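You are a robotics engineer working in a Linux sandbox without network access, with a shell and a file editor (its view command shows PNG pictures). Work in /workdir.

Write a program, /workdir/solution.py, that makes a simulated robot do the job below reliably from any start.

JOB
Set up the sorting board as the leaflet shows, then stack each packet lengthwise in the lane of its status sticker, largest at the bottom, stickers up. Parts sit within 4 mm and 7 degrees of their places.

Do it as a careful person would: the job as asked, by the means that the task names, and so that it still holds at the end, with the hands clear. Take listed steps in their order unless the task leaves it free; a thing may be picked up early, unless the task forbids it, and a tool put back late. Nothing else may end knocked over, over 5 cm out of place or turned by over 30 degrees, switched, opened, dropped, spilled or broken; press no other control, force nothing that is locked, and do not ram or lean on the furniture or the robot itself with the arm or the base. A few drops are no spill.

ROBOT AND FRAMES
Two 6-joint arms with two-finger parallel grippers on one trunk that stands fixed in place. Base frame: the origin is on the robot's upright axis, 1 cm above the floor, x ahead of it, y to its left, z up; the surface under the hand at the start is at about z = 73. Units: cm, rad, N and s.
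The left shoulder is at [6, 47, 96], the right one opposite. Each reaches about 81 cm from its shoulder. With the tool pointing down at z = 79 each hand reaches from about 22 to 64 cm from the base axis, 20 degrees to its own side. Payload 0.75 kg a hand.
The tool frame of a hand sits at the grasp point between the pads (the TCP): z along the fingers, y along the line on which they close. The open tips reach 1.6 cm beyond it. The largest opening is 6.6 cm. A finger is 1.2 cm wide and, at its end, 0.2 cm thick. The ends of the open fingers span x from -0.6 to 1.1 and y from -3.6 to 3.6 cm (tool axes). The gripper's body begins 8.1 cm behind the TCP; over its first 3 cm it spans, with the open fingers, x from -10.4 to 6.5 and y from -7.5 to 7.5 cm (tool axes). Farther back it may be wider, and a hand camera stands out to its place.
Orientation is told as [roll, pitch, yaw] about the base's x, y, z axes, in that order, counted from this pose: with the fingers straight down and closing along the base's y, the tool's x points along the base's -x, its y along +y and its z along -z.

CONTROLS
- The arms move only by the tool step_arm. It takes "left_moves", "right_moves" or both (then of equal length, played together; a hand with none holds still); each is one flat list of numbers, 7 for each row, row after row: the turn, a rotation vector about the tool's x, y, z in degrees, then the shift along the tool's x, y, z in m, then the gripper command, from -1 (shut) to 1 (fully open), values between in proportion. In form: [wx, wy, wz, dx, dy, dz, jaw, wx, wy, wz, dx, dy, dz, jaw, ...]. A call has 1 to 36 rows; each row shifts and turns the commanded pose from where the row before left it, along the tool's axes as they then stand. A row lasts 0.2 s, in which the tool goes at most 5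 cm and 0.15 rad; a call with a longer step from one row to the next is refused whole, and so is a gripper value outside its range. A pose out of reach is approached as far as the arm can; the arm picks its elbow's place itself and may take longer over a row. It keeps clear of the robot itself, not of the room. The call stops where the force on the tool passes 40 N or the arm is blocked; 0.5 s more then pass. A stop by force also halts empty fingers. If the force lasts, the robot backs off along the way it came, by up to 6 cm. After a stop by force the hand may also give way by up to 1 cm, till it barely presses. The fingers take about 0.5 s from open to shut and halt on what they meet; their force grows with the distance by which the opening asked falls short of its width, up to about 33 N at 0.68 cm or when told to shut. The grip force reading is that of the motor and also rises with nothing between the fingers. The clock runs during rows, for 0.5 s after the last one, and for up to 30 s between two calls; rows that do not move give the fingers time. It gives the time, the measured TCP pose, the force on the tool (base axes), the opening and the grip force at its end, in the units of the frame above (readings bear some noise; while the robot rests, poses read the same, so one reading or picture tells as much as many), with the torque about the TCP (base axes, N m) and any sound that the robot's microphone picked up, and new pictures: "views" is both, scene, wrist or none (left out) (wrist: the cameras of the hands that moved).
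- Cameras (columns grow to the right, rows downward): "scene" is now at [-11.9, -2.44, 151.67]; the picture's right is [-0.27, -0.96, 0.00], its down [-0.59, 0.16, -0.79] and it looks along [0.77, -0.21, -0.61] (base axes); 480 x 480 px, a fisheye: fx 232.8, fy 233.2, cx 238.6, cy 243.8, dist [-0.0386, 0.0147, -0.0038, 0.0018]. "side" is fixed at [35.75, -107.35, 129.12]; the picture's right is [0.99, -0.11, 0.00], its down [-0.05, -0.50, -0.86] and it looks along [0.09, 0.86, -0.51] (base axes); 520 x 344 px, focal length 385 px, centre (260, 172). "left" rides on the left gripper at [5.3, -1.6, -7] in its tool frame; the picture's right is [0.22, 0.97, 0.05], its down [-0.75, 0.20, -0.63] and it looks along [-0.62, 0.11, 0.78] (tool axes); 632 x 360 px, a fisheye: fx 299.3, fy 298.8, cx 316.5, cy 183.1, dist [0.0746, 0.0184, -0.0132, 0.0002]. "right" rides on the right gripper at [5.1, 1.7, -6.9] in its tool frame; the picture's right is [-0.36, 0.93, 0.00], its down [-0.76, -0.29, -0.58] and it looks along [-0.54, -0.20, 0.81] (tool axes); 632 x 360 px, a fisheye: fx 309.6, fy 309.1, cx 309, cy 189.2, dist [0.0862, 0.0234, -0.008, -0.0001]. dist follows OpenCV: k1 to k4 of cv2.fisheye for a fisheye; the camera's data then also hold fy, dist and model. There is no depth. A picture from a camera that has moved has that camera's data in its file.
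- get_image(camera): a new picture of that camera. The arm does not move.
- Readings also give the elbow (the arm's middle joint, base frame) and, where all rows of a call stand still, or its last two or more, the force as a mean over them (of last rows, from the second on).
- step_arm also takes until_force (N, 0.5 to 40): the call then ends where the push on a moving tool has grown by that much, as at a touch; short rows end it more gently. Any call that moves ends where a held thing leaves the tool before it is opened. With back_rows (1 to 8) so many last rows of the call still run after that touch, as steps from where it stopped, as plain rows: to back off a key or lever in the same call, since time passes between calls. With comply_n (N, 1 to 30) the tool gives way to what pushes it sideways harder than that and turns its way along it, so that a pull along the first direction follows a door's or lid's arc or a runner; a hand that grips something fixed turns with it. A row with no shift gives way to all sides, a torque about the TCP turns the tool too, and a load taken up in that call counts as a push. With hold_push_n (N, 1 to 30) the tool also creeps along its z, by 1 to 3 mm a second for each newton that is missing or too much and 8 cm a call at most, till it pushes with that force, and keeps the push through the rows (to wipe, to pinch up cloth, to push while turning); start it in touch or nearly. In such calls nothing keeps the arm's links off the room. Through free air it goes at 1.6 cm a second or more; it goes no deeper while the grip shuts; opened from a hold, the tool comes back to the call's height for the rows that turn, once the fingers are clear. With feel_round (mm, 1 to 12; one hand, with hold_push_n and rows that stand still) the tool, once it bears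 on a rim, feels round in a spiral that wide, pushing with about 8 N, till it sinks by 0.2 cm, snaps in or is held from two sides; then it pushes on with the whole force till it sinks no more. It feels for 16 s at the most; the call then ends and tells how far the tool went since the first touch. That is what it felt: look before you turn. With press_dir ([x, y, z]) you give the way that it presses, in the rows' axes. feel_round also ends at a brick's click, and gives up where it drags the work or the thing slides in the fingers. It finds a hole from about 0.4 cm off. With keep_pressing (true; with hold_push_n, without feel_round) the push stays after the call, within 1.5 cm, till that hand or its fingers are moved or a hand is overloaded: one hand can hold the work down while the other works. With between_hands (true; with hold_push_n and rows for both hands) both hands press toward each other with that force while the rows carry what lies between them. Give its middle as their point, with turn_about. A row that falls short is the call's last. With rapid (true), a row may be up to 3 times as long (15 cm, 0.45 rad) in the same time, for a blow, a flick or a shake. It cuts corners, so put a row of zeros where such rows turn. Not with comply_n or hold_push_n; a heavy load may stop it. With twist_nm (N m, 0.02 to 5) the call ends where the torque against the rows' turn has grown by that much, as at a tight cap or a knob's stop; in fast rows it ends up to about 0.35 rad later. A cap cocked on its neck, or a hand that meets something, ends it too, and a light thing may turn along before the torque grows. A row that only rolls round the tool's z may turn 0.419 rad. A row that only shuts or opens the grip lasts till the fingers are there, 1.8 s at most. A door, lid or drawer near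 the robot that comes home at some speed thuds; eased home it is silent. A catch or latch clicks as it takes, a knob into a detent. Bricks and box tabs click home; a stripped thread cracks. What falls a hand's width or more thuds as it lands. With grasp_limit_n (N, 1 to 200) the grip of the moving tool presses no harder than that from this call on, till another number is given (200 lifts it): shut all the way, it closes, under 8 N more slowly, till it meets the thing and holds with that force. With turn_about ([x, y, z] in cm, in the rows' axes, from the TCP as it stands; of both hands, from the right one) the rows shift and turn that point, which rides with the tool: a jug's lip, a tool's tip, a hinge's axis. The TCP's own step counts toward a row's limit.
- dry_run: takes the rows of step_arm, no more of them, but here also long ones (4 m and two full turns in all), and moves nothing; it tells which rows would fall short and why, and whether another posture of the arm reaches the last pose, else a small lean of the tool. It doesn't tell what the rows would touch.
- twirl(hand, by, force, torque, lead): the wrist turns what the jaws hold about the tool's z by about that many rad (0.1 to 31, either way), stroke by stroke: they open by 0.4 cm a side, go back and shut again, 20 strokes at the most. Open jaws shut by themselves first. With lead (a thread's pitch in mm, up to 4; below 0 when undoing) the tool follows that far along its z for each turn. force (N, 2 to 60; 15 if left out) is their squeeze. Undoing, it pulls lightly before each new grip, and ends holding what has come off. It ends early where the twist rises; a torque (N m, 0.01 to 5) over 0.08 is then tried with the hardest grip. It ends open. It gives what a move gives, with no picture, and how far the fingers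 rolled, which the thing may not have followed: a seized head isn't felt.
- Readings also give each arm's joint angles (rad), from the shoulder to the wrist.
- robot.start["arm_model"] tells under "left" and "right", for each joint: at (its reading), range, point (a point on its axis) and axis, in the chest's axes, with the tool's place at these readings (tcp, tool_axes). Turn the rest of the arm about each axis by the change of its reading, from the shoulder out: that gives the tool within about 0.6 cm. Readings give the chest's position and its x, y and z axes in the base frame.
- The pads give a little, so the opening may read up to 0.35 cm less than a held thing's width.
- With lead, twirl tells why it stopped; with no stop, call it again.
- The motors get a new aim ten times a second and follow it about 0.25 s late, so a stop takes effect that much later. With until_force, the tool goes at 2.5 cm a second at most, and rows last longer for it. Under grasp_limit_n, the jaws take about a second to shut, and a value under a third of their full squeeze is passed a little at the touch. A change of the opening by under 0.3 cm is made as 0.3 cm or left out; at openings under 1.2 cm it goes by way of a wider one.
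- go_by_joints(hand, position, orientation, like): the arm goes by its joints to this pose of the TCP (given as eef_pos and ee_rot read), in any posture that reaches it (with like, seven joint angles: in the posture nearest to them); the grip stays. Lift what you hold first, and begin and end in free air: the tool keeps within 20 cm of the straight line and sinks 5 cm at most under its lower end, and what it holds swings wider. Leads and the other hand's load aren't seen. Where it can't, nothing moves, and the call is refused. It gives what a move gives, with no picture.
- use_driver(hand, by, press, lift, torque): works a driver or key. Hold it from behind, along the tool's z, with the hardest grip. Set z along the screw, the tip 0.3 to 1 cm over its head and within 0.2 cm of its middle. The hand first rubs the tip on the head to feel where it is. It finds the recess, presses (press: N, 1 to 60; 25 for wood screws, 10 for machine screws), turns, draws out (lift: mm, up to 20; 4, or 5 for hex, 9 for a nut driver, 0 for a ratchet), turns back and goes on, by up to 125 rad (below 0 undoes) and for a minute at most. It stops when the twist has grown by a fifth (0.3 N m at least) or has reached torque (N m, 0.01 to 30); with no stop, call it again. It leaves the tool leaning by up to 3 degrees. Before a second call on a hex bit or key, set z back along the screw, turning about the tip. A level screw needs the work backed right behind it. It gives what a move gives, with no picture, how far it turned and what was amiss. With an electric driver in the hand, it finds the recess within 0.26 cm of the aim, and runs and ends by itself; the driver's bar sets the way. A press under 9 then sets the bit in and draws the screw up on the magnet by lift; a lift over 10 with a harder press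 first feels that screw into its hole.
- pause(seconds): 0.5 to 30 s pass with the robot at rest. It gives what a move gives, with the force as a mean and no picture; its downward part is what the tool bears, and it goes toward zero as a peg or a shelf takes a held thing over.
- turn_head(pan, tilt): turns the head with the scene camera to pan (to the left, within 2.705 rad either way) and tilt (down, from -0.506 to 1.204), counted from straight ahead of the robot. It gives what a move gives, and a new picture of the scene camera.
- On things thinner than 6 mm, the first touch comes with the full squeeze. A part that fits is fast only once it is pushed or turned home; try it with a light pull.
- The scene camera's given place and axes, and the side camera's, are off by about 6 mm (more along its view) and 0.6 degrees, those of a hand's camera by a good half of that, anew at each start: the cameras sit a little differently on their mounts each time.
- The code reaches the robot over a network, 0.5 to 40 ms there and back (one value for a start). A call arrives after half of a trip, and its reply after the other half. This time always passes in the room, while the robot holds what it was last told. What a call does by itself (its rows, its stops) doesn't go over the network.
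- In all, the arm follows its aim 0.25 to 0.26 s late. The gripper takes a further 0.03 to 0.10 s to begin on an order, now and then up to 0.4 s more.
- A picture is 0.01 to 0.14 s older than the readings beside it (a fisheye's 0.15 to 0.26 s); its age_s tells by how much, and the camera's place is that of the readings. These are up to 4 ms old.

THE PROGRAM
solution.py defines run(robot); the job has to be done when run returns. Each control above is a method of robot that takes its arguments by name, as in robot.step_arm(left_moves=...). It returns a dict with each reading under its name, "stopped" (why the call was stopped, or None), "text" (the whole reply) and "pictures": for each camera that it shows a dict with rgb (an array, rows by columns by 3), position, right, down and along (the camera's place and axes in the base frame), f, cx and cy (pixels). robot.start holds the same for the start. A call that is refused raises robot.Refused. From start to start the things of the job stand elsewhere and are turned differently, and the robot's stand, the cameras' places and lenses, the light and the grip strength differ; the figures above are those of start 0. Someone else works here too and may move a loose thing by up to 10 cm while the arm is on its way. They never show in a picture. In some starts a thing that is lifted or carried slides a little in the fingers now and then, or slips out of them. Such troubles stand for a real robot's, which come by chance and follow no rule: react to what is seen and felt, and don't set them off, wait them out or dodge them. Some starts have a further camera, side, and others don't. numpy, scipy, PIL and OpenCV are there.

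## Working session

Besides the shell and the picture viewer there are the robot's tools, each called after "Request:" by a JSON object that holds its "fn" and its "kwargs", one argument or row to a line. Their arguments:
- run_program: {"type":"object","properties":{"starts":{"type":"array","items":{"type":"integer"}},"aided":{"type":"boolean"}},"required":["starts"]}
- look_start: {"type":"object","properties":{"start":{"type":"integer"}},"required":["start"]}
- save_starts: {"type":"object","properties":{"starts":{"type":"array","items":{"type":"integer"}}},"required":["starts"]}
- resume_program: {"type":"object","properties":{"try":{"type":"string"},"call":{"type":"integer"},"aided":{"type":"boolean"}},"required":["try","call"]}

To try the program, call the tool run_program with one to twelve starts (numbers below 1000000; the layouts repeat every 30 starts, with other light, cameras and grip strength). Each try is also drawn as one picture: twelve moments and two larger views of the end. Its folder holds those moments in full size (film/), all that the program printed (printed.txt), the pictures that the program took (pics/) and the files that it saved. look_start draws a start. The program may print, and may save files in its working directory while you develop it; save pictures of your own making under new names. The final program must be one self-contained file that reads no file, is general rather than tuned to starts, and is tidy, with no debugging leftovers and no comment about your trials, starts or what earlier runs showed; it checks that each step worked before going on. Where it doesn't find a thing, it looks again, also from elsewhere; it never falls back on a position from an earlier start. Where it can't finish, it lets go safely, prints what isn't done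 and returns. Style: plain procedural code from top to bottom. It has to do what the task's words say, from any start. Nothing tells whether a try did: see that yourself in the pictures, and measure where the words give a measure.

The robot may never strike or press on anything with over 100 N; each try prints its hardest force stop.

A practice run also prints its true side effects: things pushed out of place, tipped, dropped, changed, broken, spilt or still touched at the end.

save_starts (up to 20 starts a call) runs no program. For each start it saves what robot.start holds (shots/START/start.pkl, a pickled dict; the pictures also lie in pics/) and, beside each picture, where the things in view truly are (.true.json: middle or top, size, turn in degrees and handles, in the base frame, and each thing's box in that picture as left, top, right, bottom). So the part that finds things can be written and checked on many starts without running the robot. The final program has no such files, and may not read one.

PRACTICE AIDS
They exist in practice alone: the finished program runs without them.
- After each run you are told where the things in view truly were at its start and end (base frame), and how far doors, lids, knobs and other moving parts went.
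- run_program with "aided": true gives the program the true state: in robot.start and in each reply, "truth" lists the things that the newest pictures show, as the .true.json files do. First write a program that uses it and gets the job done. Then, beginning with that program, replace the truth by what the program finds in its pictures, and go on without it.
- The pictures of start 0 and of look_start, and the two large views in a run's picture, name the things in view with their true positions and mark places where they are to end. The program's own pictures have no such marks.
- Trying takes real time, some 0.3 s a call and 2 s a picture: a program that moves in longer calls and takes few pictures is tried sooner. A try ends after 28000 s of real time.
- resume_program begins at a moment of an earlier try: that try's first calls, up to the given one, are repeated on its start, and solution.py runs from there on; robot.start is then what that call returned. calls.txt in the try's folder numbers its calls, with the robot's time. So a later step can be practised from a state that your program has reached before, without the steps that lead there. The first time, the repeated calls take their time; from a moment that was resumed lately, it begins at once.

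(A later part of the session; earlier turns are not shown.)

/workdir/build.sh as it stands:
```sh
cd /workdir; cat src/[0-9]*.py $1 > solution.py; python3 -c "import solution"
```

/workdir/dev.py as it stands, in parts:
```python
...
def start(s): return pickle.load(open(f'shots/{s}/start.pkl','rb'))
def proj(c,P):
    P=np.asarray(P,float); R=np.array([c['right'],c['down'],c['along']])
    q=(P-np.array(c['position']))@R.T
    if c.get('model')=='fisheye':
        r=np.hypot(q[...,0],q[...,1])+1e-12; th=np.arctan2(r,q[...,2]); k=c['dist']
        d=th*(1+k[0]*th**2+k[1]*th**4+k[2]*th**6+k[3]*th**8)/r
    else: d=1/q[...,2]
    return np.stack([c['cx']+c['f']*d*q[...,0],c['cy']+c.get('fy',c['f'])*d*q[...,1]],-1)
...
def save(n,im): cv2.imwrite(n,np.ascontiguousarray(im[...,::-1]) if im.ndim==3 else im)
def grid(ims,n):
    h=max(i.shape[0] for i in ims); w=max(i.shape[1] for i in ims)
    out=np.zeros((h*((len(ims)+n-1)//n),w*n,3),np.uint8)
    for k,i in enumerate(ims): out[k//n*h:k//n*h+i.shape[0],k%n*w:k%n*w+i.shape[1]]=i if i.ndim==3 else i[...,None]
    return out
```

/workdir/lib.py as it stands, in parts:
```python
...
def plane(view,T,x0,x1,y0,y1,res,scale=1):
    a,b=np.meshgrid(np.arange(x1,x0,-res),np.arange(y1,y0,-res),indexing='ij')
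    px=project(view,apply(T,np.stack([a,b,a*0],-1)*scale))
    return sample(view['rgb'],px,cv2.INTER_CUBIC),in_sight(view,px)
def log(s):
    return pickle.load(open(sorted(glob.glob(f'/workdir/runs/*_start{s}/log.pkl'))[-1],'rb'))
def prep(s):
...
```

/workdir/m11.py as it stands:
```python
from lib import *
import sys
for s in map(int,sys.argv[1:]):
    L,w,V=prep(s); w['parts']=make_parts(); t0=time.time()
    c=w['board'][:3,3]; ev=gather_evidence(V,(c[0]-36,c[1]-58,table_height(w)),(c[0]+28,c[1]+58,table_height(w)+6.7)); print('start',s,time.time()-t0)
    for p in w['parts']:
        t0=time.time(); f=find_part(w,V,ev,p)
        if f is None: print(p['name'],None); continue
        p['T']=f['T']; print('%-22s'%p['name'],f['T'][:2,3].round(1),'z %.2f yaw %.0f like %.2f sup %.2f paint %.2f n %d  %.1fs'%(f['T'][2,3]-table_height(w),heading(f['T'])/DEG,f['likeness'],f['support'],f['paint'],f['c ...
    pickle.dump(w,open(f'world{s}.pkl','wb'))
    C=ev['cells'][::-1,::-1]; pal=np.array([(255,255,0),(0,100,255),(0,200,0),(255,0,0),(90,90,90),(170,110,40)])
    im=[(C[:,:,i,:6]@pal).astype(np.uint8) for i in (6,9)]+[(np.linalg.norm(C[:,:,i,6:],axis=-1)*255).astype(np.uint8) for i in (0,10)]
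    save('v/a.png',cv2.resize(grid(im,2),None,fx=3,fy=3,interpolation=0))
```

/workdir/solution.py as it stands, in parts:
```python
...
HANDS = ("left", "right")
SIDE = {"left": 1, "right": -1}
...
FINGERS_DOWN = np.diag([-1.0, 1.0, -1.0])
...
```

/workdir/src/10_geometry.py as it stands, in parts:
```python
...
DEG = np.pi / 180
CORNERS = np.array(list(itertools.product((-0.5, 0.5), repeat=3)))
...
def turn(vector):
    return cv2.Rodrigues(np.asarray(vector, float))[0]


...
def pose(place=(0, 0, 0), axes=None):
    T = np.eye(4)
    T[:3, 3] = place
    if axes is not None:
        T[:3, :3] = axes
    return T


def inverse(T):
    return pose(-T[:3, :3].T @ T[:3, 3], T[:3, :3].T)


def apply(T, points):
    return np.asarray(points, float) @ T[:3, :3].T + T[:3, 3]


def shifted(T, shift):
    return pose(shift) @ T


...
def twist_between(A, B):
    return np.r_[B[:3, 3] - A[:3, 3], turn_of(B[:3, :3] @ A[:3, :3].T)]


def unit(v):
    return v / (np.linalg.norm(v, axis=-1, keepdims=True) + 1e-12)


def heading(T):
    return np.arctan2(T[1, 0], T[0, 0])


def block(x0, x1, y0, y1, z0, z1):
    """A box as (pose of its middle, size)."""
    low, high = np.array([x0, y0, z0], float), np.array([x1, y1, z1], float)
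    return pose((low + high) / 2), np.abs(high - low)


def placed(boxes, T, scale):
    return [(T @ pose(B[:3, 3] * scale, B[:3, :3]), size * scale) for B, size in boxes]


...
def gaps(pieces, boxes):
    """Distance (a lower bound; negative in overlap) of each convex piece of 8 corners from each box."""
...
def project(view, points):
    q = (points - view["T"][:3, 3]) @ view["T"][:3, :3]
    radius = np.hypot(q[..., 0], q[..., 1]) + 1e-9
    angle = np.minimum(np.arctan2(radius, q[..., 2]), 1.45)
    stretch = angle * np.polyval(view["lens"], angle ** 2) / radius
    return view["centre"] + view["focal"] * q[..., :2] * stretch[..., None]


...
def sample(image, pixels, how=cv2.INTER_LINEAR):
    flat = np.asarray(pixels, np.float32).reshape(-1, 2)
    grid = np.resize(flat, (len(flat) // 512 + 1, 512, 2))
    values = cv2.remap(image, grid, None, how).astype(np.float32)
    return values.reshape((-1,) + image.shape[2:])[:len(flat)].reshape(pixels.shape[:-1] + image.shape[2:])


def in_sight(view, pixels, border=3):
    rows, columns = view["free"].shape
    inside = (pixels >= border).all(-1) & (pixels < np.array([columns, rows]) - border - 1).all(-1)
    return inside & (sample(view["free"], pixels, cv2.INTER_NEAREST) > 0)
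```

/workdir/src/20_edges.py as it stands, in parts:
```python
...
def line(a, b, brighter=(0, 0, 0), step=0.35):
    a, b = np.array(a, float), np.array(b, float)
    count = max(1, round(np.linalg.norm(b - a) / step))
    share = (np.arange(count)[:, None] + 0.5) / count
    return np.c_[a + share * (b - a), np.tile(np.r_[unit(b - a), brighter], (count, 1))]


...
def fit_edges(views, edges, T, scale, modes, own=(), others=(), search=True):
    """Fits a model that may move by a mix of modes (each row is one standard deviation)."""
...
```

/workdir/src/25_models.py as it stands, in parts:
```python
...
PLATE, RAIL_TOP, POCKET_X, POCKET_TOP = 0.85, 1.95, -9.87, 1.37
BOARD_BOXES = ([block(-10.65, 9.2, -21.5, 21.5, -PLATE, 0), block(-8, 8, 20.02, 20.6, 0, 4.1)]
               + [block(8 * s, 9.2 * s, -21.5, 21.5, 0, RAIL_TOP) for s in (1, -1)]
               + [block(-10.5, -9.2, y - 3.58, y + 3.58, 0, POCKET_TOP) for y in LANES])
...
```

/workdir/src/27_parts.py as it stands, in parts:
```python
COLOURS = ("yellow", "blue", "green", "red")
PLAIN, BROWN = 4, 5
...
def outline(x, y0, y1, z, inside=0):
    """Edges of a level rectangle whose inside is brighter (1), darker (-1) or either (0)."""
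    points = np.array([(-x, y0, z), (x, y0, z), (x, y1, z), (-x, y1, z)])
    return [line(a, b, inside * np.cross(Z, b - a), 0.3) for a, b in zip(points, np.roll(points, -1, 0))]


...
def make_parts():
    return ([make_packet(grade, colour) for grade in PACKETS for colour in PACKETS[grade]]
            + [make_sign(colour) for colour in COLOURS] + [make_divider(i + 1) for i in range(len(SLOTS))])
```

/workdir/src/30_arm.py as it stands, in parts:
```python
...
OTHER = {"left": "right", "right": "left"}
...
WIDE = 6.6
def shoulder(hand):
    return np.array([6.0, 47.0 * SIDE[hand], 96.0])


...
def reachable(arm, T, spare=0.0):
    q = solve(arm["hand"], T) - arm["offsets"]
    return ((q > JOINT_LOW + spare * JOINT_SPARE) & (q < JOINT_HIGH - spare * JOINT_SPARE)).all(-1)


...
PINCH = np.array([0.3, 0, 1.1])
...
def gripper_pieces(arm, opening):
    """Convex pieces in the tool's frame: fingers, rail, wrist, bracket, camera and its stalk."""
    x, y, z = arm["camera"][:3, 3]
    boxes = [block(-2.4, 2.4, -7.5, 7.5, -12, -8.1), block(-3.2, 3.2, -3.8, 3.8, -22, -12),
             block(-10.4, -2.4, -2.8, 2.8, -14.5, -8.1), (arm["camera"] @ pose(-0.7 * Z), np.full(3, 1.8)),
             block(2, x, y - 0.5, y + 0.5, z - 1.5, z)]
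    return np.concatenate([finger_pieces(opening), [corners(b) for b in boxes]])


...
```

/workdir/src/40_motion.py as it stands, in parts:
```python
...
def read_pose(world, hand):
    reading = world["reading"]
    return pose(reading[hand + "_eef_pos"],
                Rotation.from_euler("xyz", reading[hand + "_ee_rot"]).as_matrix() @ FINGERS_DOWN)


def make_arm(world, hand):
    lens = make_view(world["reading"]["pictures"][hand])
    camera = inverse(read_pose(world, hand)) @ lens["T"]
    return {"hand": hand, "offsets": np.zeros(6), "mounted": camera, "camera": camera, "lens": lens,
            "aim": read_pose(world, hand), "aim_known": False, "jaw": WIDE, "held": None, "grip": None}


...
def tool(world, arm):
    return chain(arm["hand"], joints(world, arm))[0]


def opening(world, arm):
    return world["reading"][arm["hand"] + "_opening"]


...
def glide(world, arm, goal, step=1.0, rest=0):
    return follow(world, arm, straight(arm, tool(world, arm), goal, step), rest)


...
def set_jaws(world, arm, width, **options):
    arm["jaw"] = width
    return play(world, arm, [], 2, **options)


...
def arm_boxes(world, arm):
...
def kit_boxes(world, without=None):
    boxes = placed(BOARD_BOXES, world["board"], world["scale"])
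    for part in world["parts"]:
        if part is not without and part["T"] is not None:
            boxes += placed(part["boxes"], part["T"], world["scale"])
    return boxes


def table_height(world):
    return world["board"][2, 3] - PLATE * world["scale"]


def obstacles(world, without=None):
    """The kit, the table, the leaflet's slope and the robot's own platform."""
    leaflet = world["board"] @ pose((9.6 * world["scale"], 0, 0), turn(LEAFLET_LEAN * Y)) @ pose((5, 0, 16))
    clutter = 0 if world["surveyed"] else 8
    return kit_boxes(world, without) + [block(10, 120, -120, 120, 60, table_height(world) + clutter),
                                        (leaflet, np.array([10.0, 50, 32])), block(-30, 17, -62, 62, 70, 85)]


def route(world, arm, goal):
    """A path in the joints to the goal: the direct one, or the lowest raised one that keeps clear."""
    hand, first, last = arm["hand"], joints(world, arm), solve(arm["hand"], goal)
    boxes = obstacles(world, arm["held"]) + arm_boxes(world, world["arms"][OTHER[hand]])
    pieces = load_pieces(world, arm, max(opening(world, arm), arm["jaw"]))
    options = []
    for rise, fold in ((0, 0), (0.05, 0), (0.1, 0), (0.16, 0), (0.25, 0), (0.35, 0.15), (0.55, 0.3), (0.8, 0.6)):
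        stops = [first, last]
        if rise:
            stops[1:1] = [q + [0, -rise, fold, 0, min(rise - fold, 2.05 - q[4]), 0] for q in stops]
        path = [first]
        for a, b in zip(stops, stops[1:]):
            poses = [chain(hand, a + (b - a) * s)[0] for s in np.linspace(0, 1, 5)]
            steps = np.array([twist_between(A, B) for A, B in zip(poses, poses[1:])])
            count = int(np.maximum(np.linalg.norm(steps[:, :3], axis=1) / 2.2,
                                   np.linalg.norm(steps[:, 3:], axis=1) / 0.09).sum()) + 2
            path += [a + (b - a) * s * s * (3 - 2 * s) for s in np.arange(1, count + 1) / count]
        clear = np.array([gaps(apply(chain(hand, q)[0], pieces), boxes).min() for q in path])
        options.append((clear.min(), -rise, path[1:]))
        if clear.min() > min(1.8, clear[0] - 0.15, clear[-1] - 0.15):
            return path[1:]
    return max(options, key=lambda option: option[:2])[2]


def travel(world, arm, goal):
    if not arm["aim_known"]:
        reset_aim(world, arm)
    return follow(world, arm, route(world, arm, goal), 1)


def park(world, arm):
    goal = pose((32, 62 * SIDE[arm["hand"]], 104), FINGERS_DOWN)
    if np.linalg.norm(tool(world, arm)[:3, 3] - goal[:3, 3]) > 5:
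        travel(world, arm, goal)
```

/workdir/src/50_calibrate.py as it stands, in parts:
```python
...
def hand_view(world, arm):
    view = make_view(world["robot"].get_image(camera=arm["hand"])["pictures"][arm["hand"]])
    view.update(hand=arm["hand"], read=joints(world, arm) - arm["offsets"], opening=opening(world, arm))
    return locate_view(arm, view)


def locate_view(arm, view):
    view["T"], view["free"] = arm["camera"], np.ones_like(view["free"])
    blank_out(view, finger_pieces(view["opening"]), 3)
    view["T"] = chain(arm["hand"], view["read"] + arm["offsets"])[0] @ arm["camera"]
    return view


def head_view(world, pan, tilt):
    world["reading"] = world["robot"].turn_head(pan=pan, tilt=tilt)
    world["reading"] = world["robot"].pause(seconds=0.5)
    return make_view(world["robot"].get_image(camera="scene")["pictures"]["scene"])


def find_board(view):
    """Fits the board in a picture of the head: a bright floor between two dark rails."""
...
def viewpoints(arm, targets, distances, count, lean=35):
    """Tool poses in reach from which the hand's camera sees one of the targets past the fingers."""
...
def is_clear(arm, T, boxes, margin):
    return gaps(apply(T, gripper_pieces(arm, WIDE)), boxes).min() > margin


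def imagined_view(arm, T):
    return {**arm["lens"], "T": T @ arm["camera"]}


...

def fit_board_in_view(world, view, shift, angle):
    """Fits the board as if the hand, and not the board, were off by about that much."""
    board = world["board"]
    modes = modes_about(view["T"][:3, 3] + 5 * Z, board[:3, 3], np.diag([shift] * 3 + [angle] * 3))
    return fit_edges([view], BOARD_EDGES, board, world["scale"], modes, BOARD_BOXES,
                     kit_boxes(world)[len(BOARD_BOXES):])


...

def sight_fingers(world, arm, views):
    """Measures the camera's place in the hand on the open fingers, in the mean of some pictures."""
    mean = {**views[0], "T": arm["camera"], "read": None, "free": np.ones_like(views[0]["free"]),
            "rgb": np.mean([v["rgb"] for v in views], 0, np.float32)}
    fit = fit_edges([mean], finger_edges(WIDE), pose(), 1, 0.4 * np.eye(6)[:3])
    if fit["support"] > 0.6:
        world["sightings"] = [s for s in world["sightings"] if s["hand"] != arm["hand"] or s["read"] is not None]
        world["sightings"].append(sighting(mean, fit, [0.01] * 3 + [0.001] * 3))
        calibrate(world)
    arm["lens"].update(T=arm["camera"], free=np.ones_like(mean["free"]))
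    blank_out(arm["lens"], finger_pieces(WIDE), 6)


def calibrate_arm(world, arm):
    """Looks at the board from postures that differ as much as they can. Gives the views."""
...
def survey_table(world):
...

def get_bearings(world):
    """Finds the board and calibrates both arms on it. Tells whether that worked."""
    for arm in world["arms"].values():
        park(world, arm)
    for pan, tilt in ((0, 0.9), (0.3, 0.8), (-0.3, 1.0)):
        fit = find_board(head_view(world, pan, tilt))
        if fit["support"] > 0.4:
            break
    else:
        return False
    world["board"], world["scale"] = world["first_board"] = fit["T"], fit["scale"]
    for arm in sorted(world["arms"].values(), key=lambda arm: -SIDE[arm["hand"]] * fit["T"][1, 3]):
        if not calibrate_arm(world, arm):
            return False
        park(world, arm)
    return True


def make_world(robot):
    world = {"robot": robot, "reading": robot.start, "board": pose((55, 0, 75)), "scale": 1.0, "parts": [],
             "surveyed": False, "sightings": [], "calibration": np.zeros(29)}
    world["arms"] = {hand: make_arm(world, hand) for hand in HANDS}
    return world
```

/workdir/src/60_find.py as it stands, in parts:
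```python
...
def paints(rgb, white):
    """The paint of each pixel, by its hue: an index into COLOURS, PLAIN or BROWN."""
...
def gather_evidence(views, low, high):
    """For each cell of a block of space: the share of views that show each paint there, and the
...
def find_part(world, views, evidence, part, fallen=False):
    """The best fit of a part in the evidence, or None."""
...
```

View /workdir/v/a.png

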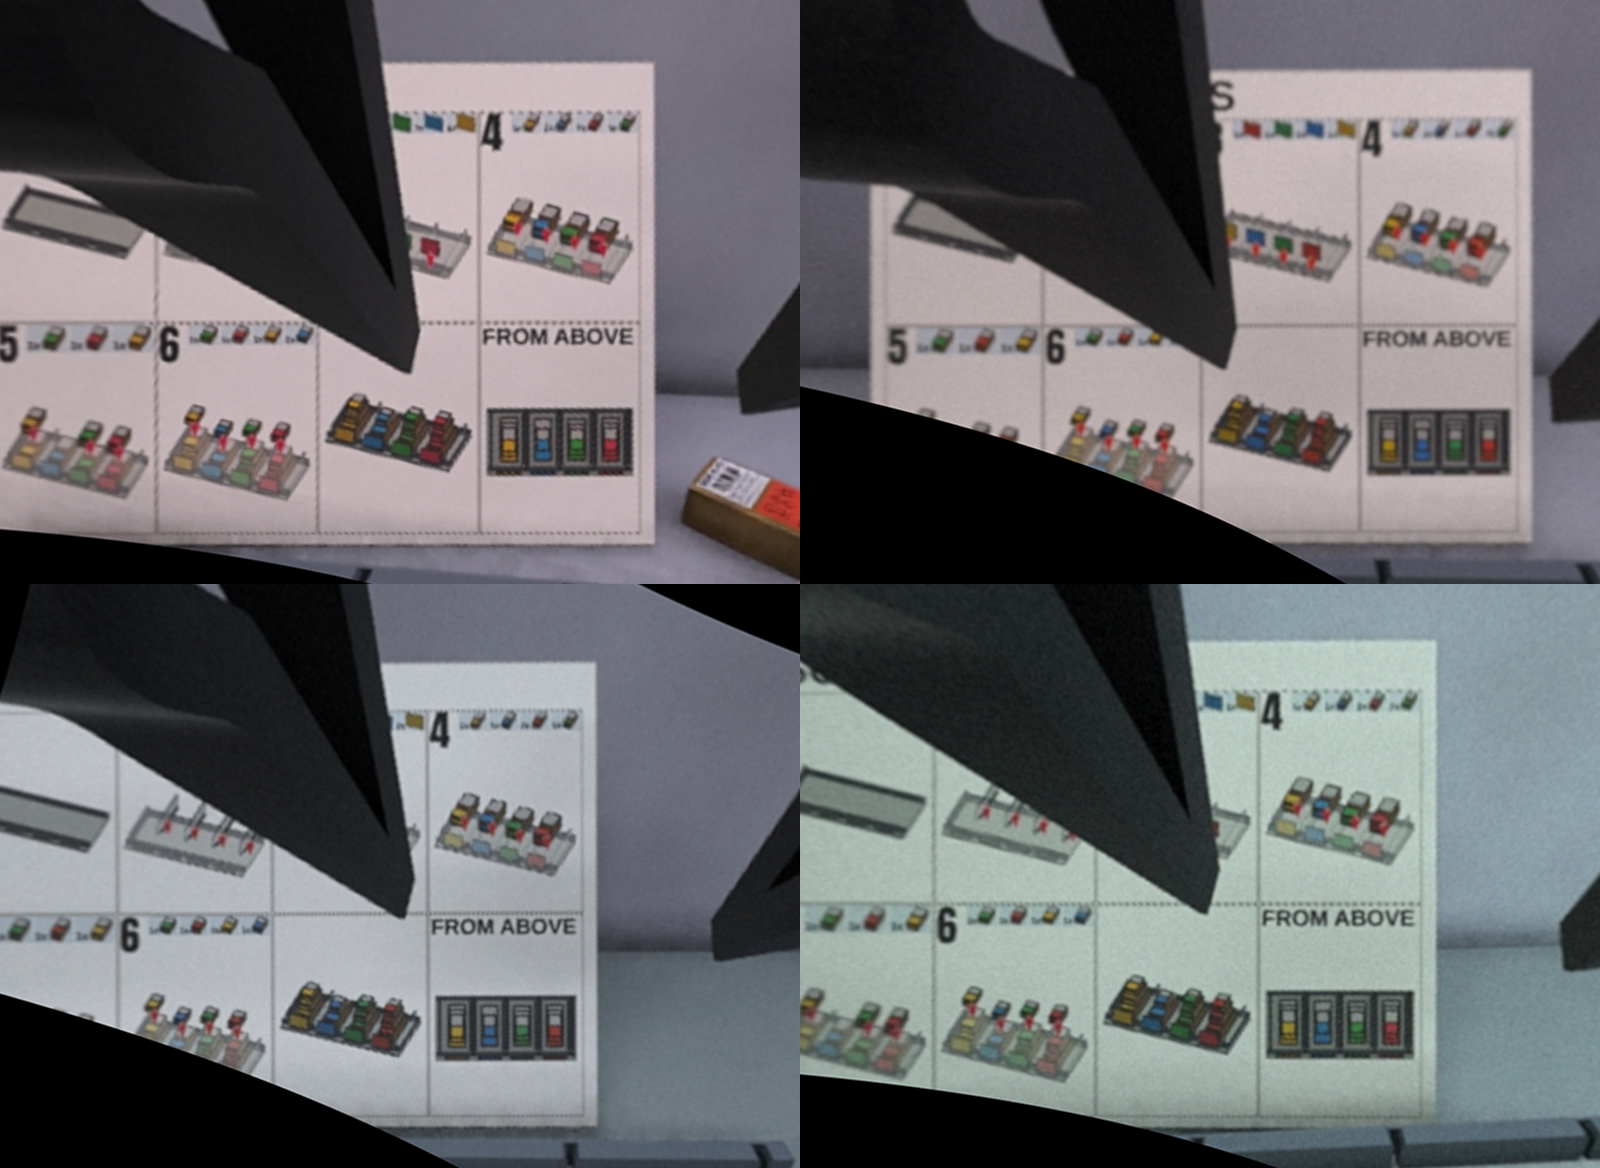

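```bash
cd /workdir
cat > src/62_leaflet.py <<'E'
# ---------------------------------------------------------------- the leaflet
# Its frame lies in the middle of its lower edge, with x up the sheet and z out of it. The plan
# is its dark picture of the finished board from above.

LEAFLET_SIZE, LEAFLET_LEAN = (28.3, 39.8), 30 * DEG
PLAN_MIDDLE, PLAN_SIZE, PLAN_LANES = np.array([6.0, -14.3, 0]), (3.95, 8.55), (2.95, 0.95, -1.05, -3.05)
LEAFLET_BOXES = [block(0, LEAFLET_SIZE[0], -LEAFLET_SIZE[1] / 2, LEAFLET_SIZE[1] / 2, -12, 0.2)]


def leaflet_edges():
    sheet = np.concatenate(outline(LEAFLET_SIZE[0] / 2, -LEAFLET_SIZE[1] / 2, LEAFLET_SIZE[1] / 2, 0, 1))[::3]
    plan = np.concatenate(outline(PLAN_SIZE[0] / 2, -PLAN_SIZE[1] / 2, PLAN_SIZE[1] / 2, 0, -1))
    sheet[:, 0] += LEAFLET_SIZE[0] / 2
    plan[:, :3] += PLAN_MIDDLE
    return np.r_[sheet, plan]


def leaflet_behind(board):
    return board @ pose((12, 0, -PLATE), turn((LEAFLET_LEAN - np.pi / 2) * Y))


def read_plan(view, sheet):
    """Looks for the plan near a plane. Gives its place in that plane and the lanes' colours, or None."""
    spots = np.stack(np.meshgrid(np.arange(-2, 14, 0.1), np.arange(-32, 4, 0.1), [0], indexing="ij"), -1)[:, :, 0]
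    pixels = project(view, apply(sheet, spots))
    shown = in_sight(view, pixels).astype(np.float32)
    grey = np.log(sample(view["rgb"], pixels).mean(-1) + 15)
    inner, outer = [(round(10 * PLAN_SIZE[1]) + rim, round(10 * PLAN_SIZE[0]) + rim) for rim in (0, 12)]
    darkness = (cv2.blur(grey, outer) - cv2.blur(grey, inner)) * (cv2.blur(shown, outer) > 0.99)
    middle = spots[np.unravel_index(darkness.argmax(), darkness.shape)]
    patch = np.array([(x, y, 0) for x in np.linspace(-0.9, 0, 7) for y in np.linspace(-0.45, 0.45, 9)])
    seen = sample(view["paint"], project(view, apply(sheet, [middle + y * Y + patch for y in PLAN_LANES])), 0)
    shares = (seen[..., None] == np.arange(len(COLOURS))).mean(1) + 0.3 * (seen == BROWN).mean(1)[:, None] * [1, 0, 0, 0]
    if darkness.max() > 0.15 and shares.max(1).min() > 0.1 and len(set(shares.argmax(1))) == len(COLOURS):
        return middle, tuple(COLOURS[i] for i in shares.argmax(1))
    return None


def read_leaflet(world, views):
    """Reads the order of the lanes and fits the leaflet's pose. Tells whether two views or more agreed."""
    sheet = leaflet_behind(world["board"])
    facing = [(unit(view["T"][:3, 3] - apply(sheet, PLAN_MIDDLE)) @ sheet[:3, 2], view) for view in views]
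    views = [view for cosine, view in sorted(facing, key=lambda pair: -pair[0]) if cosine > 0.45]
    readings = [reading for reading in (read_plan(view, sheet) for view in views) if reading]
    orders = [order for _, order in readings]
    order = max(orders, key=orders.count, default=None)
    if orders.count(order) < max(2, 0.7 * len(orders)):
        return False
    guess = sheet @ pose(np.median([middle - PLAN_MIDDLE for middle, _ in readings[:3]], 0) * Y)
    fit = fit_edges(views[:10], leaflet_edges(), guess, 1.0, np.diag([1.2, 1.0, 0.1, 0, 0.01, 0.07, 0.025]))
    world["order"] = order
    if fit["support"] > 0.5:
        world["leaflet"] = placed(LEAFLET_BOXES, fit["T"], fit["scale"])
    return True


E
sed -i '/^LEAFLET_LEAN = 30 \* DEG$/d' src/50_calibrate.py
cat > m13.py <<'E'
from lib import *
import lib
f0=fit_edges
def fe(*a,**k):
    f=f0(*a,**k); print(' sup %.2f'%f['support'],f['mix'],f['scale']); return f
lib.fit_edges=fe
r0=read_plan
def rp(*a):
    r=r0(*a); print(''.join(c[0] for c in r[1]) if r else '-',end=' '); return r
lib.read_plan=rp
for s in (4,6,2,8):
    L,w,V=prep(s); t0=time.time(); print(read_leaflet(w,V),time.time()-t0)
ims=[]
for s in range(30):
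    S=start(s)
    if 'side' not in S['pictures']: continue
    class R: start=S
    w=make_world(R); c=S['pictures']['side']
    from dev import proj
    for h in HANDS:
        T=read_pose(w,h); u=proj(c,T[:3,3])
        if u[1]>85 and h=='right' and len(ims)<4:
            K=6; x0=int(u[0])-70;y0=max(0,int(u[1])-110); im=cv2.resize((255*(c['rgb'][y0:y0+130,max(x0,0):x0+140]/255)**.45).astype(np.uint8),None,fx=K,fy=K,interpolation=2)
            for P in gripper_pieces(w['arms'][h],6.6):
                q=((proj(c,apply(T,P))-[max(x0,0),y0])*K).astype(int)
                for i in range(8):
                    for b in (1,2,4): cv2.line(im,tuple(q[i]),tuple(q[i^b]),(0,255,0),1)
            ims.append(im); print(s,u)
print(len(ims))
if ims: save('v/a.png',grid(ims,2))
E
python3 m13.py; ls runs/008_start4/film
```

```text
ybgr - ybgr - - - ybgr - - - ybgr - - ybgr - - - - ybgr ybgr ybgr - - - - - - - - - - - ybgr ybgr - - - - - - -  sup 0.79 [ 0.735 -0.128  4.655  0.    -0.321  1.315  0.848] 1.0212037132149032
True 0.8901522159576416
ybgr - - ybgr - ybgr ybgr - ybgr - ybgr - ybgr - - - ybgr ybgr - - ybgr - ybgr - - ybgr - - - - ybgr - ybgr - - - - - -  sup 0.71 [ 0.205 -0.479  5.183  0.    -0.811  0.334 -0.059] 0.9985174174787687
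True 0.7915647029876709
ybgr ybgr - - - ybgr - - ybgr - - - - - - - - - - - - ybgr - - - ybgr - - - - - ybgr - - - - -  sup 0.78 [-0.439 -0.558  5.746  0.    -0.089  0.238 -0.785] 0.9803766062606356
True 1.0013468265533447
ybgr - ybgr ybgr ybgr ybgr - - - - - ybgr ybgr ybgr - - - - - ybgr - - - ybgr - ybgr ybgr - - - - - - - - - - - - -  sup 0.76 [ 0.41   0.626  4.561  0.    -0.868 -0.849  1.254] 1.031348458720178
True 0.813363790512085
4 [215.472  87.062]
5 [195.363  92.21 ]
7 [183.413  86.976]
9 [179.225 106.645]
4
00_0s.png
01_13s.png
02_33s.png
03_60s.png
04_87s.png
05_113s.png
06_129s.png
07_157s.png
08_190s.png
09_227s.png
10_279s.png
11_291s.png
```

View /workdir/runs/008_start4/film.png

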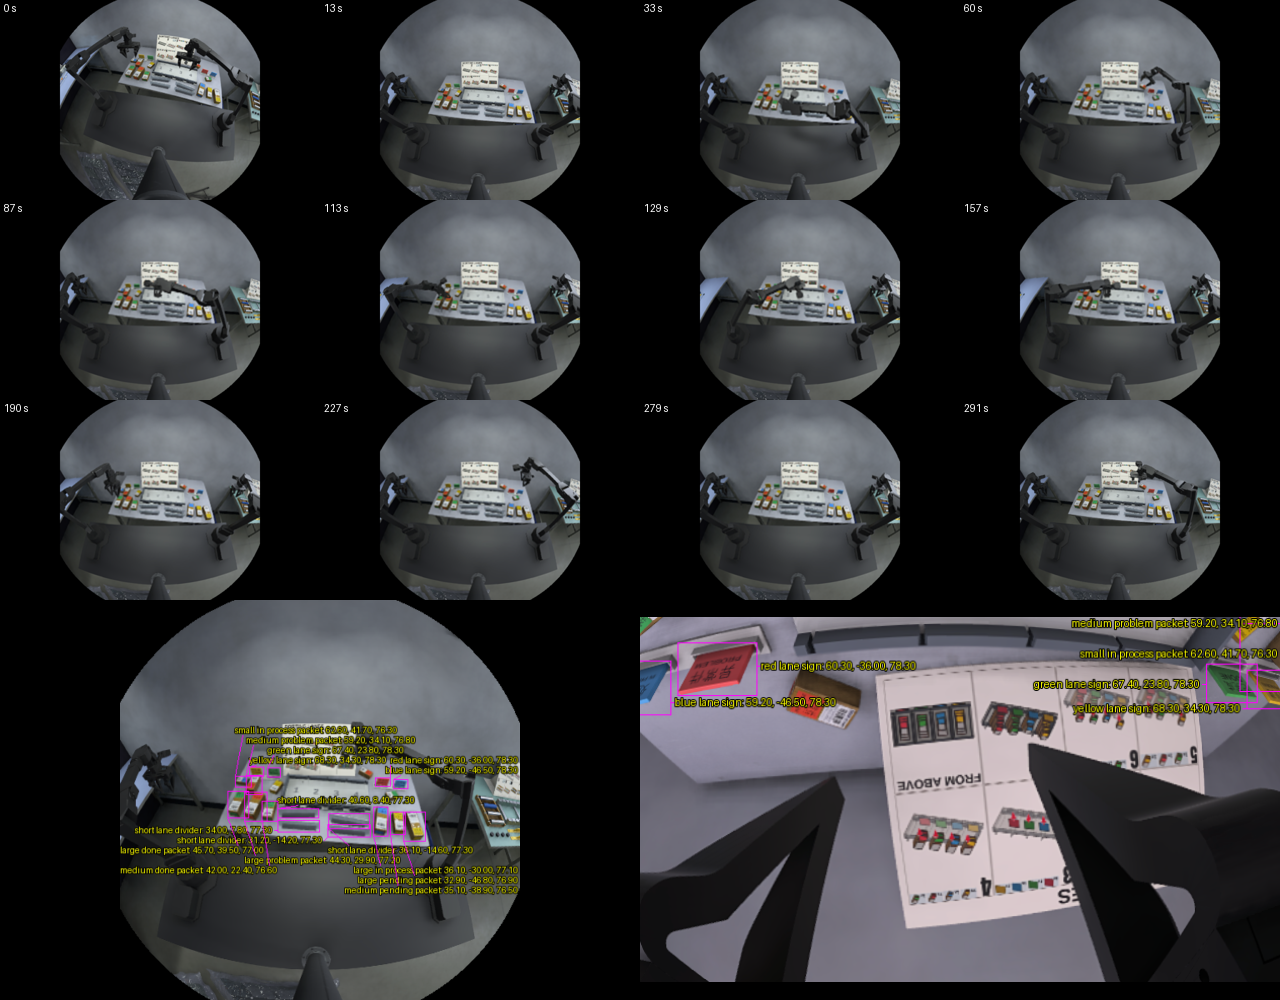

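```bash
cd /workdir && python3 - <<'E'
p='/workdir/src/62_leaflet.py'; s=open(p).read()
s=s.replace("pose((12, 0, -PLATE)","pose((12, 0, 0.5 - PLATE)")
open(p,'w').write(s)
p='/workdir/src/40_motion.py'; s=open(p).read()
a=s.index('    leaflet = world["board"]'); b=s.index('def route')
s=s[:a]+'''    clutter = 0 if world["surveyed"] else 8
    return kit_boxes(world, without) + [block(10, 120, -120, 120, 60, table_height(world) + clutter),
                                        block(-30, 17, -62, 62, 70, 85)]


'''+s[b:]
s=s.replace('''"""The kit, the table, the leaflet's slope and the robot's own platform."""''','''"""The kit, the table and the robot's own platform."""''')
s=s.replace('''    boxes = placed(BOARD_BOXES, world["board"], world["scale"])
    for part''','''    boxes = placed(BOARD_BOXES, world["board"], world["scale"]) + world["leaflet"]
    for part''')
s=s.replace('''"held": None, "grip": None}''','''"held": None, "grip": None,
            "white": np.ones(3)}''')
open(p,'w').write(s)
p='/workdir/src/50_calibrate.py'; s=open(p).read()
s=s.replace('''opening=opening(world, arm))
    return locate''','''opening=opening(world, arm),
                paint=paints(view["rgb"], arm["white"]))
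    return locate''')
s=s.replace('''def fit_board_in_view(world, view, shift, angle):''','''def fit_board_in_view(world, view, shift, angle, others=()):''').replace('''BOARD_BOXES,
                     kit_boxes(world)[len(BOARD_BOXES):])''','BOARD_BOXES, others)')
s=s.replace('''    sight_fingers(world, arm, views)
    return views if good >= 5 else []
''','''    sight_fingers(world, arm, views)
    return views if good >= 5 else []


def balance_white(world, arm, views):
    """Takes the board's floor for white, and reads the views' paints anew."""
    floor = apply(world["board"], [(x, y, 0) for x in range(-6, 7, 2) for y in range(-18, 17, 2)])
    seen = [sample(view["rgb"], project(view, floor))[in_sight(view, project(view, floor))] for view in views]
    arm["white"] = np.median(np.concatenate(seen), 0)
    for view in views:
        view["paint"] = paints(view["rgb"], arm["white"])
''')
a=s.index('def get_bearings'); b=s.index('def make_world')
s=s[:a]+'''def get_bearings(world):
    """Finds the board and calibrates both arms on it. Gives the views, or none if that failed."""
    for arm in world["arms"].values():
        park(world, arm)
    for pan, tilt in ((0, 0.9), (0.3, 0.8), (-0.3, 1.0)):
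        fit = find_board(head_view(world, pan, tilt))
        if fit["support"] > 0.4:
            break
    else:
        return []
    world["board"], world["scale"] = world["first_board"] = fit["T"], fit["scale"]
    world["leaflet"], views = placed(LEAFLET_BOXES, leaflet_behind(fit["T"] @ pose(-2.5 * X)), 1.3), []
    for arm in sorted(world["arms"].values(), key=lambda arm: -SIDE[arm["hand"]] * fit["T"][1, 3]):
        taken = [locate_view(arm, view) for view in calibrate_arm(world, arm)]
        if not taken:
            return []
        balance_white(world, arm, taken)
        views += taken
        park(world, arm)
    return [locate_view(world["arms"][view["hand"]], view) for view in views]


'''+s[b:]
s=s.replace('''"parts": [],
             "surveyed"''','''"parts": make_parts(),
             "leaflet": [], "racks": [], "order": None, "surveyed"''')
open(p,'w').write(s)
E
cat > src/64_stock.py <<'E'
# ---------------------------------------------------------------- taking stock

def table_evidence(world, views):
    middle, height = world["board"][:3, 3], table_height(world)
    return gather_evidence(views, (middle[0] - 35, middle[1] - 58, height), (middle[0] + 28, middle[1] + 58, height + 6.7))


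def take_stock(world):
    """Calibrates, reads the leaflet and finds the parts. Tells whether the work can begin."""
    views = get_bearings(world)
    if not views:
        return False
    views += survey_table(world)
    if not read_leaflet(world, views):
        return False
    evidence = table_evidence(world, views)
    for part in world["parts"]:
        fit = find_part(world, views, evidence, part)
        if fit and fit["score"] > 0.25:
            part["T"] = fit["T"]
    world["surveyed"] = True
    return True


E
cat > dbg0.py <<'E'
import pickle,time,glob,os
_o=open('o.txt','w',buffering=1)
np.set_printoptions(precision=2,suppress=True,linewidth=200)
def say(*a): print(*a,file=_o)
def checkpoint(w):
    r={k:v for k,v in w['reading'].items() if k not in('pictures','truth')}
    pickle.dump({**w,'robot':None,'reading':r},open('ck_%.2f.pkl'%r['t'],'wb'))
def restore(robot):
    t=robot.start['t']
    if t<1: return None
    F=glob.glob('/workdir/runs/*/ck_*.pkl'); f=min(F,key=lambda f:abs(float(f.split('ck_')[1][:-4])-t))
    w=pickle.load(open(f,'rb')); say('restored',f,t,np.subtract(w['reading']['left_eef_pos'],robot.start['left_eef_pos'])); w['robot']=robot; w['reading']=robot.start
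    return w
E
cat > dbg2.py <<'E'
def run(robot):
    w=restore(robot)
    if not w:
        w=make_world(robot); say(take_stock(w),w['order'],[p['name'] for p in w['parts'] if p['T'] is None],time.process_time())
        for a in w['arms'].values(): park(w,a)
        checkpoint(w)
    l,r=w['arms']['left'],w['arms']['right']; out=[]
    P=np.array([42,-2,93.]); base=turn(-70*DEG*X)@FINGERS_DOWN
    travel(w,l,pose(P,base)); set_jaws(w,l,3)
    for cam in (0,1):
        V=viewpoints(r,(P+[0,4,1])[None],(19,22),4000,50)
        eye=(V@r['camera'])[:,:3,3]; d=unit(eye-P-[0,4,1]); sc=d@unit(np.array([0,-.35 if cam==0 else -.9,1]))
        sc=sc+np.array([in_sight(imagined_view(r,T),project(imagined_view(r,T),P+CORNERS*[8,10,3]+[0,4,1])).mean() for T in V])*.3
        T=[T for T in V[np.argsort(-sc)][:200] if is_clear(r,T,arm_boxes(w,l)+obstacles(w),1)][0]
        travel(w,r,T)
        for a in ((-90,-45,0,45,90) if cam==0 else (90,0,-90)):
            glide(w,l,pose(P,base@turn(Z*a*DEG)),2,2); out.append((hand_view(w,r),tool(w,l),opening(w,l))); say(a,w['reading']['stopped'])
    pickle.dump((out,l),open('log.pkl2','wb'))
E
sh build.sh "dbg0.py dbg2.py"
```

```text
(no output)
```

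Request:
{"fn": "run_program", "kwargs": {
  "starts": [0]
}}

```text
start 0: the program ran to its end; ended at 334 s after 125 calls; force stops 0; side effects: none; picture: runs/009_start0/film.png
truly, at the start (base frame, cm): short lane divider middle [32.6, -4.5, 75.5], turned -7.0 degrees; short lane divider middle [36.2, -27.5, 75.5], turned 16.0 degrees; short lane divider middle [38.8, -6.0, 75.5], turned -8.0 degrees; short lane divider middle [43.0, -26.8, 75.5], turned -5.0 degrees; yellow lane sign middle [69.6, -42.0, 76.4], turned 96.0 degrees; blue lane sign middle [68.9, -52.6, 76.4], turned -82.0 degrees; green lane sign middle [61.4, 28.3, 76.4], turned -83.0 degrees; red lane sign middle [62.3, 19.8, 76.4], turned 98.0 degrees; large done packet middle [34.1, 30.4, 75.2], turned -82.0 degrees; large problem packet middle [37.6, 10.6, 75.4], turned -107.0 degrees; large in process packet middle [34.5, 23.1, 75.3], turned -80.0 degrees; large pending packet middle [42.6, -60.9, 75.1], turned -111.0 degrees; medium pending packet middle [52.6, 25.1, 74.7], turned 109.0 degrees; medium problem packet middle [41.6, -51.5, 75.0], turned -89.0 degrees; medium done packet middle [41.9, -42.0, 74.8], turned 77.0 degrees; small in process packet middle [58.6, -41.6, 74.5], turned -137.0 degrees
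truly, at the end (base frame, cm): short lane divider middle [32.6, -4.5, 75.5], turned -7.0 degrees; short lane divider middle [36.2, -27.5, 75.5], turned 16.0 degrees; short lane divider middle [38.8, -6.0, 75.5], turned -8.0 degrees; short lane divider middle [43.0, -26.8, 75.5], turned -5.0 degrees; yellow lane sign middle [69.6, -42.0, 76.4], turned 96.0 degrees; blue lane sign middle [68.9, -52.6, 76.4], turned -82.0 degrees; green lane sign middle [61.4, 28.3, 76.4], turned -83.0 degrees; red lane sign middle [62.3, 19.8, 76.4], turned 98.0 degrees; large done packet middle [34.1, 30.4, 75.2], turned -82.0 degrees; large problem packet middle [37.6, 10.6, 75.4], turned -107.0 degrees; large in process packet middle [34.5, 23.1, 75.3], turned -80.0 degrees; large pending packet middle [42.6, -60.9, 75.1], turned -111.0 degrees; medium pending packet middle [52.6, 25.1, 74.7], turned 109.0 degrees; medium problem packet middle [41.6, -51.5, 75.0], turned -89.0 degrees; medium done packet middle [41.9, -42.0, 74.8], turned 77.0 degrees; small in process packet middle [58.6, -41.6, 74.5], turned -137.0 degrees
```

```bash
cd /workdir && cat runs/009_start0/o.txt | head -1; tail -22 runs/009_start0/calls.txt | tr '\n' ';'; ls runs/009_start0; cat > m14.py <<'E'
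from lib import *
out,l=pickle.load(open('runs/009_start0/log.pkl2','rb')); ims=[]
for v,T,o in out:
    c=apply(T,[0,0,-5]); n=unit(v['T'][:3,3]-c); up=unit(-T[:3,2]+n*(n@T[:3,2])); F=pose(c,np.c_[up,np.cross(n,up),n]); R=.04
    im,ok=plane(v,F,-9,11,-12,12,R); im=(255*np.clip(im/200,0,1)**.5).astype(np.uint8)
    e=apply(inverse(F),v['T'][:3,3])
    for P in gripper_pieces(l,o):
        q=apply(inverse(F)@T,P); q=e+(q-e)*(e[2]/(e[2]-q[:,2:])); q=np.c_[(12-q[:,1])/R,(11-q[:,0])/R].round().astype(int)
        cv2.polylines(im,[cv2.convexHull(q)],True,(0,255,0),1)
    ims.append(im)
save('v/a.png',grid([ims[i] for i in (0,1,2,3,4,6)],3))
E
python3 m14.py
```

```text
True ('yellow', 'blue', 'green', 'red') [] 25.420209875
104 285.3 s step_arm;105 293.0 s step_arm;106 294.2 s step_arm;107 302.2 s step_arm;108 303.9 s step_arm;109 308.2 s step_arm;110 308.3 s get_image;111 311.0 s step_arm;112 311.1 s get_image;113 313.8 s step_arm;114 313.9 s get_image;115 316.6 s step_arm;116 316.6 s get_image;117 319.4 s step_arm;118 319.4 s get_image;119 324.4 s step_arm;120 325.6 s step_arm;121 325.6 s get_image;122 330.0 s step_arm;123 330.0 s get_image;124 334.3 s step_arm;125 334.4 s get_image;calls.txt
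ck_285.30.pkl
film
film.png
log.pkl2
o.txt
pics
printed.txt
solution.py
```

View /workdir/v/a.png

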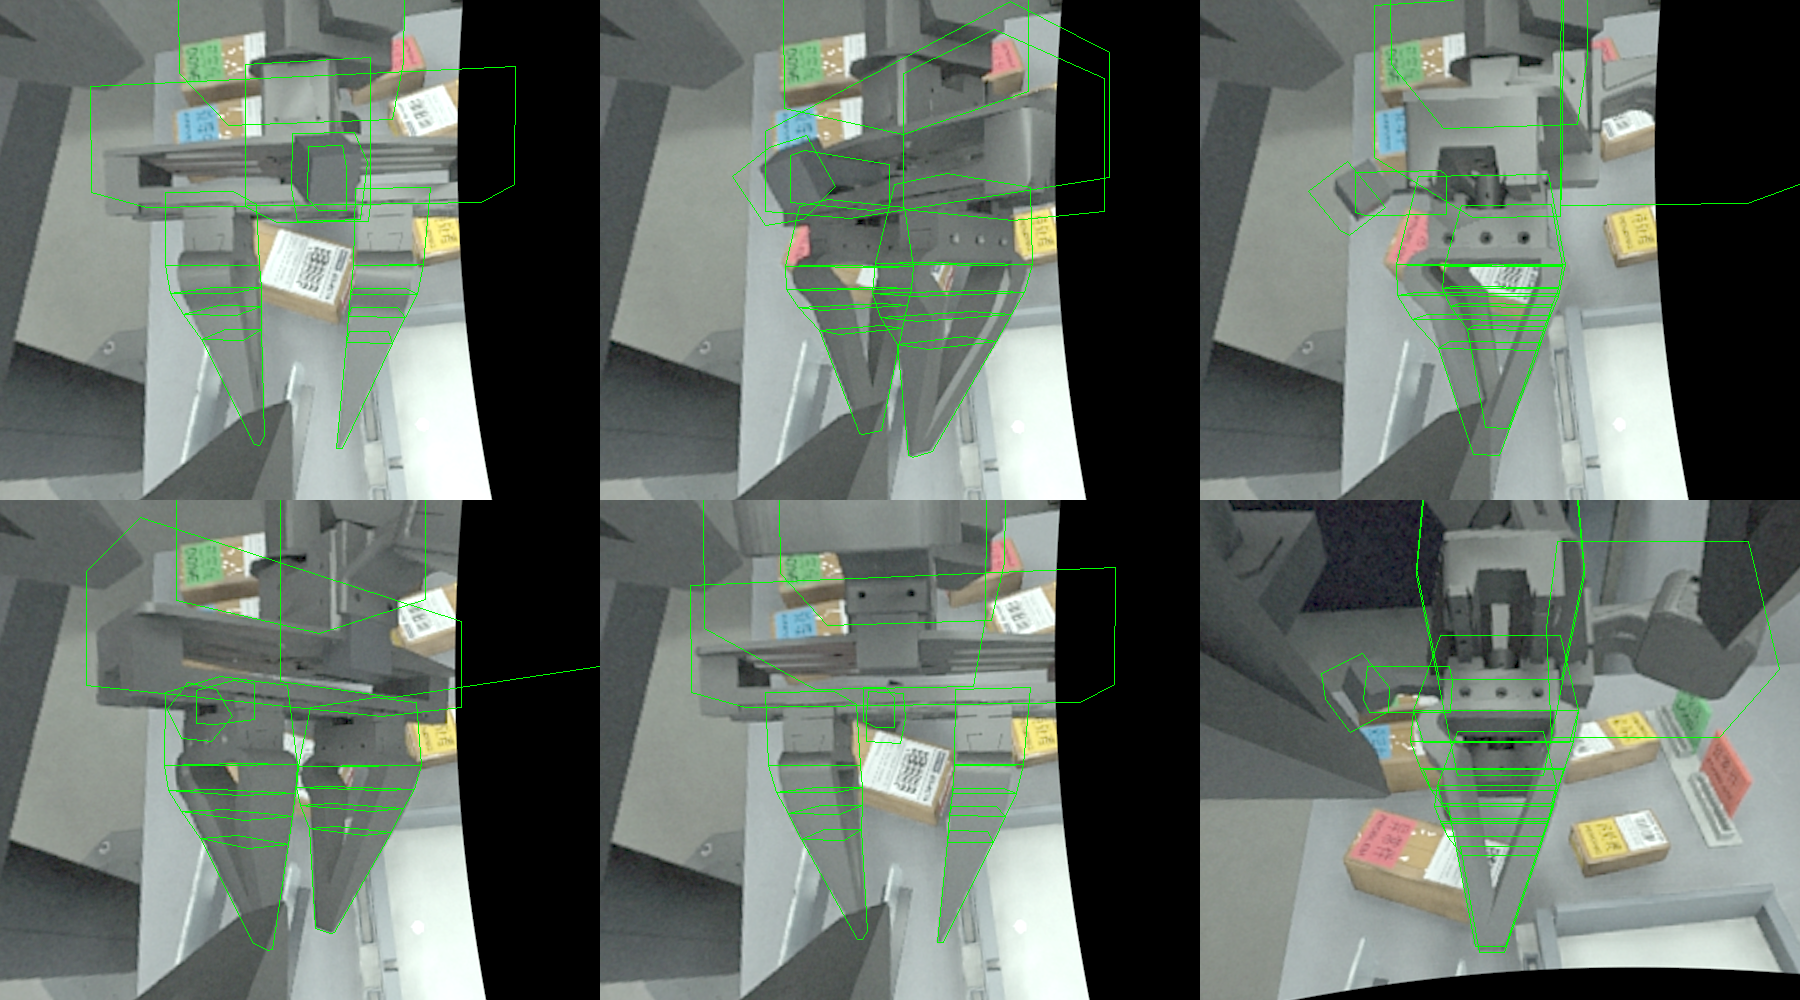

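```bash
cd /workdir
python3 - <<'E'
p='/workdir/src/30_arm.py'; s=open(p).read()
s=s.replace("block(-2.4, 2.4, -7.5, 7.5, -12, -8.1), block(-3.2, 3.2, -3.8, 3.8, -22, -12),","block(-2.4, 2.4, -7.5, 7.5, -10.8, -7.5), block(-3.2, 3.2, -3.8, 3.8, -22, -10.8),").replace("block(-10.4, -2.4, -2.8, 2.8, -14.5, -8.1), (arm[\"camera\"] @ pose(-0.7 * Z), np.full(3, 1.8)),","block(-10.4, -2.4, -2.8, 2.8, -14, -8.3), (arm[\"camera\"] @ pose(-0.8 * Z), np.array([2.2, 1.7, 1.7])),")
open(p,'w').write(s)
E
cat > dbg3.py <<'E'
def run(robot):
    w=restore(robot); k=w['scale']; out=[]; N={p['name']:p for p in w['parts']}
    D=sorted([p for p in w['parts'] if p['kind']=='divider'],key=lambda p:-p['T'][1,3])
    def rd(tag,a):
        R=w['reading']; h=a['hand']; say('  ',tag,'t %.1f open %.2f grip %.1f'%(R['t'],R[h+'_opening'],R[h+'_grasp_force']),R[h+'_wrist_force'],R['stopped'])
    for part,hand,camfar,lean,s,depth,roll,lim in ((D[0],'left',0,0,0,1.6,0,200),(D[1],'left',1,30,-3,1.2,0,200),(N['red sign'],'left',0,0,0,1.6,0,200),(N['yellow sign'],'right',0,0,0,1.4,20,200),(N['large red packet'],'left',0,40,-4.5,.8,0,12),(N['large red packet'],'left',0,0,0,1.5,0,200),(N['medium green packet'],'right',1,0,0,1.2,10,20)):
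        a=w['arms'][hand]; b=w['arms'][OTHER[hand]]; T=part['T']; T=pose(T[:3,3],turn(Z*heading(T)))
        out_=unit((T[:3,3]-shoulder(hand))*[1,1,0])
        if T[:3,1]@out_<0: T=T@pose(axes=turn(np.pi*Z))
        R=turn(X*lean*DEG)@np.c_[-Y,-X,-Z]@turn(Z*np.pi*camfar); assert np.linalg.det(R)>0
        R=turn(-Y*roll*DEG*np.sign(T[:3,0]@out_))@R
        P=T@pose((0,s,part['size'][2]*k-depth),R)@pose(-PINCH); wd=part['boxes'][0][1][0]*k
        say(part['name'],hand,lean,s,depth,roll,'reach',reachable(a,P),'clear',gaps(apply(P,gripper_pieces(a,min(wd+2,WIDE))),obstacles(w,part)).min(),'width',wd)
        park(w,b); a['jaw']=WIDE; travel(w,a,shifted(P,7*Z)); v0=hand_view(w,a)
        a['jaw']=min(wd+2,WIDE); glide(w,a,shifted(P,3*Z)); say('   e',twist_between(shifted(P,3*Z),tool(w,a))*10)
        glide(w,a,P,.6); say('   e',twist_between(P,tool(w,a))*10)
        for i in range(3): glide(w,a,P); say('   settle',twist_between(P,tool(w,a))*10)
        T0=tool(w,a); rd('pre',a)
        set_jaws(w,a,0,grasp_limit_n=lim); rd('shut',a); say('   moved',twist_between(T0,tool(w,a))*10); T1=tool(w,a)
        glide(w,a,shifted(P,9*Z)); rd('lift',a); say('   e',twist_between(shifted(P,9*Z),tool(w,a))*10); v1=hand_view(w,a)
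        c=part['T'][:3,3]+Z*11; V=viewpoints(b,c[None],(22,45),3000,60); d=(V@b['camera'])[:,:3,3]-c
        sc=np.abs(unit(d)@T[:3,0])-.01*np.linalg.norm(d,axis=1); bx=arm_boxes(w,a)+obstacles(w)
        travel(w,b,[U for U in V[np.argsort(-sc)][:150] if is_clear(b,U,bx,3)][0]); v2=hand_view(w,b)
        out.append((part,hand,T1,tool(w,a),v0,v1,v2))
        if roll>15: 
            glide(w,a,shifted(P,12*Z)); a['held']=part; a['grip']=inverse(T1)@part['T']; travel(w,a,pose((52,-42,table_height(w)+5.8*k-1.4+1.1+2),FINGERS_DOWN)); glide(w,a,pose((52,-42,table_height(w)+5.8*k-1.4+1.1-.2),FINGERS_DOWN),.4)
        else: glide(w,a,T1,.7)
        rd('down',a); set_jaws(w,a,min(wd+2,WIDE)); rd('open',a); glide(w,a,shifted(tool(w,a),8*Z))
    say(w['reading']['text'])
    pickle.dump(out,open('log.pkl2','wb')); checkpoint(w)
E
sh build.sh "dbg0.py dbg3.py"
```

```text
(no output)
```

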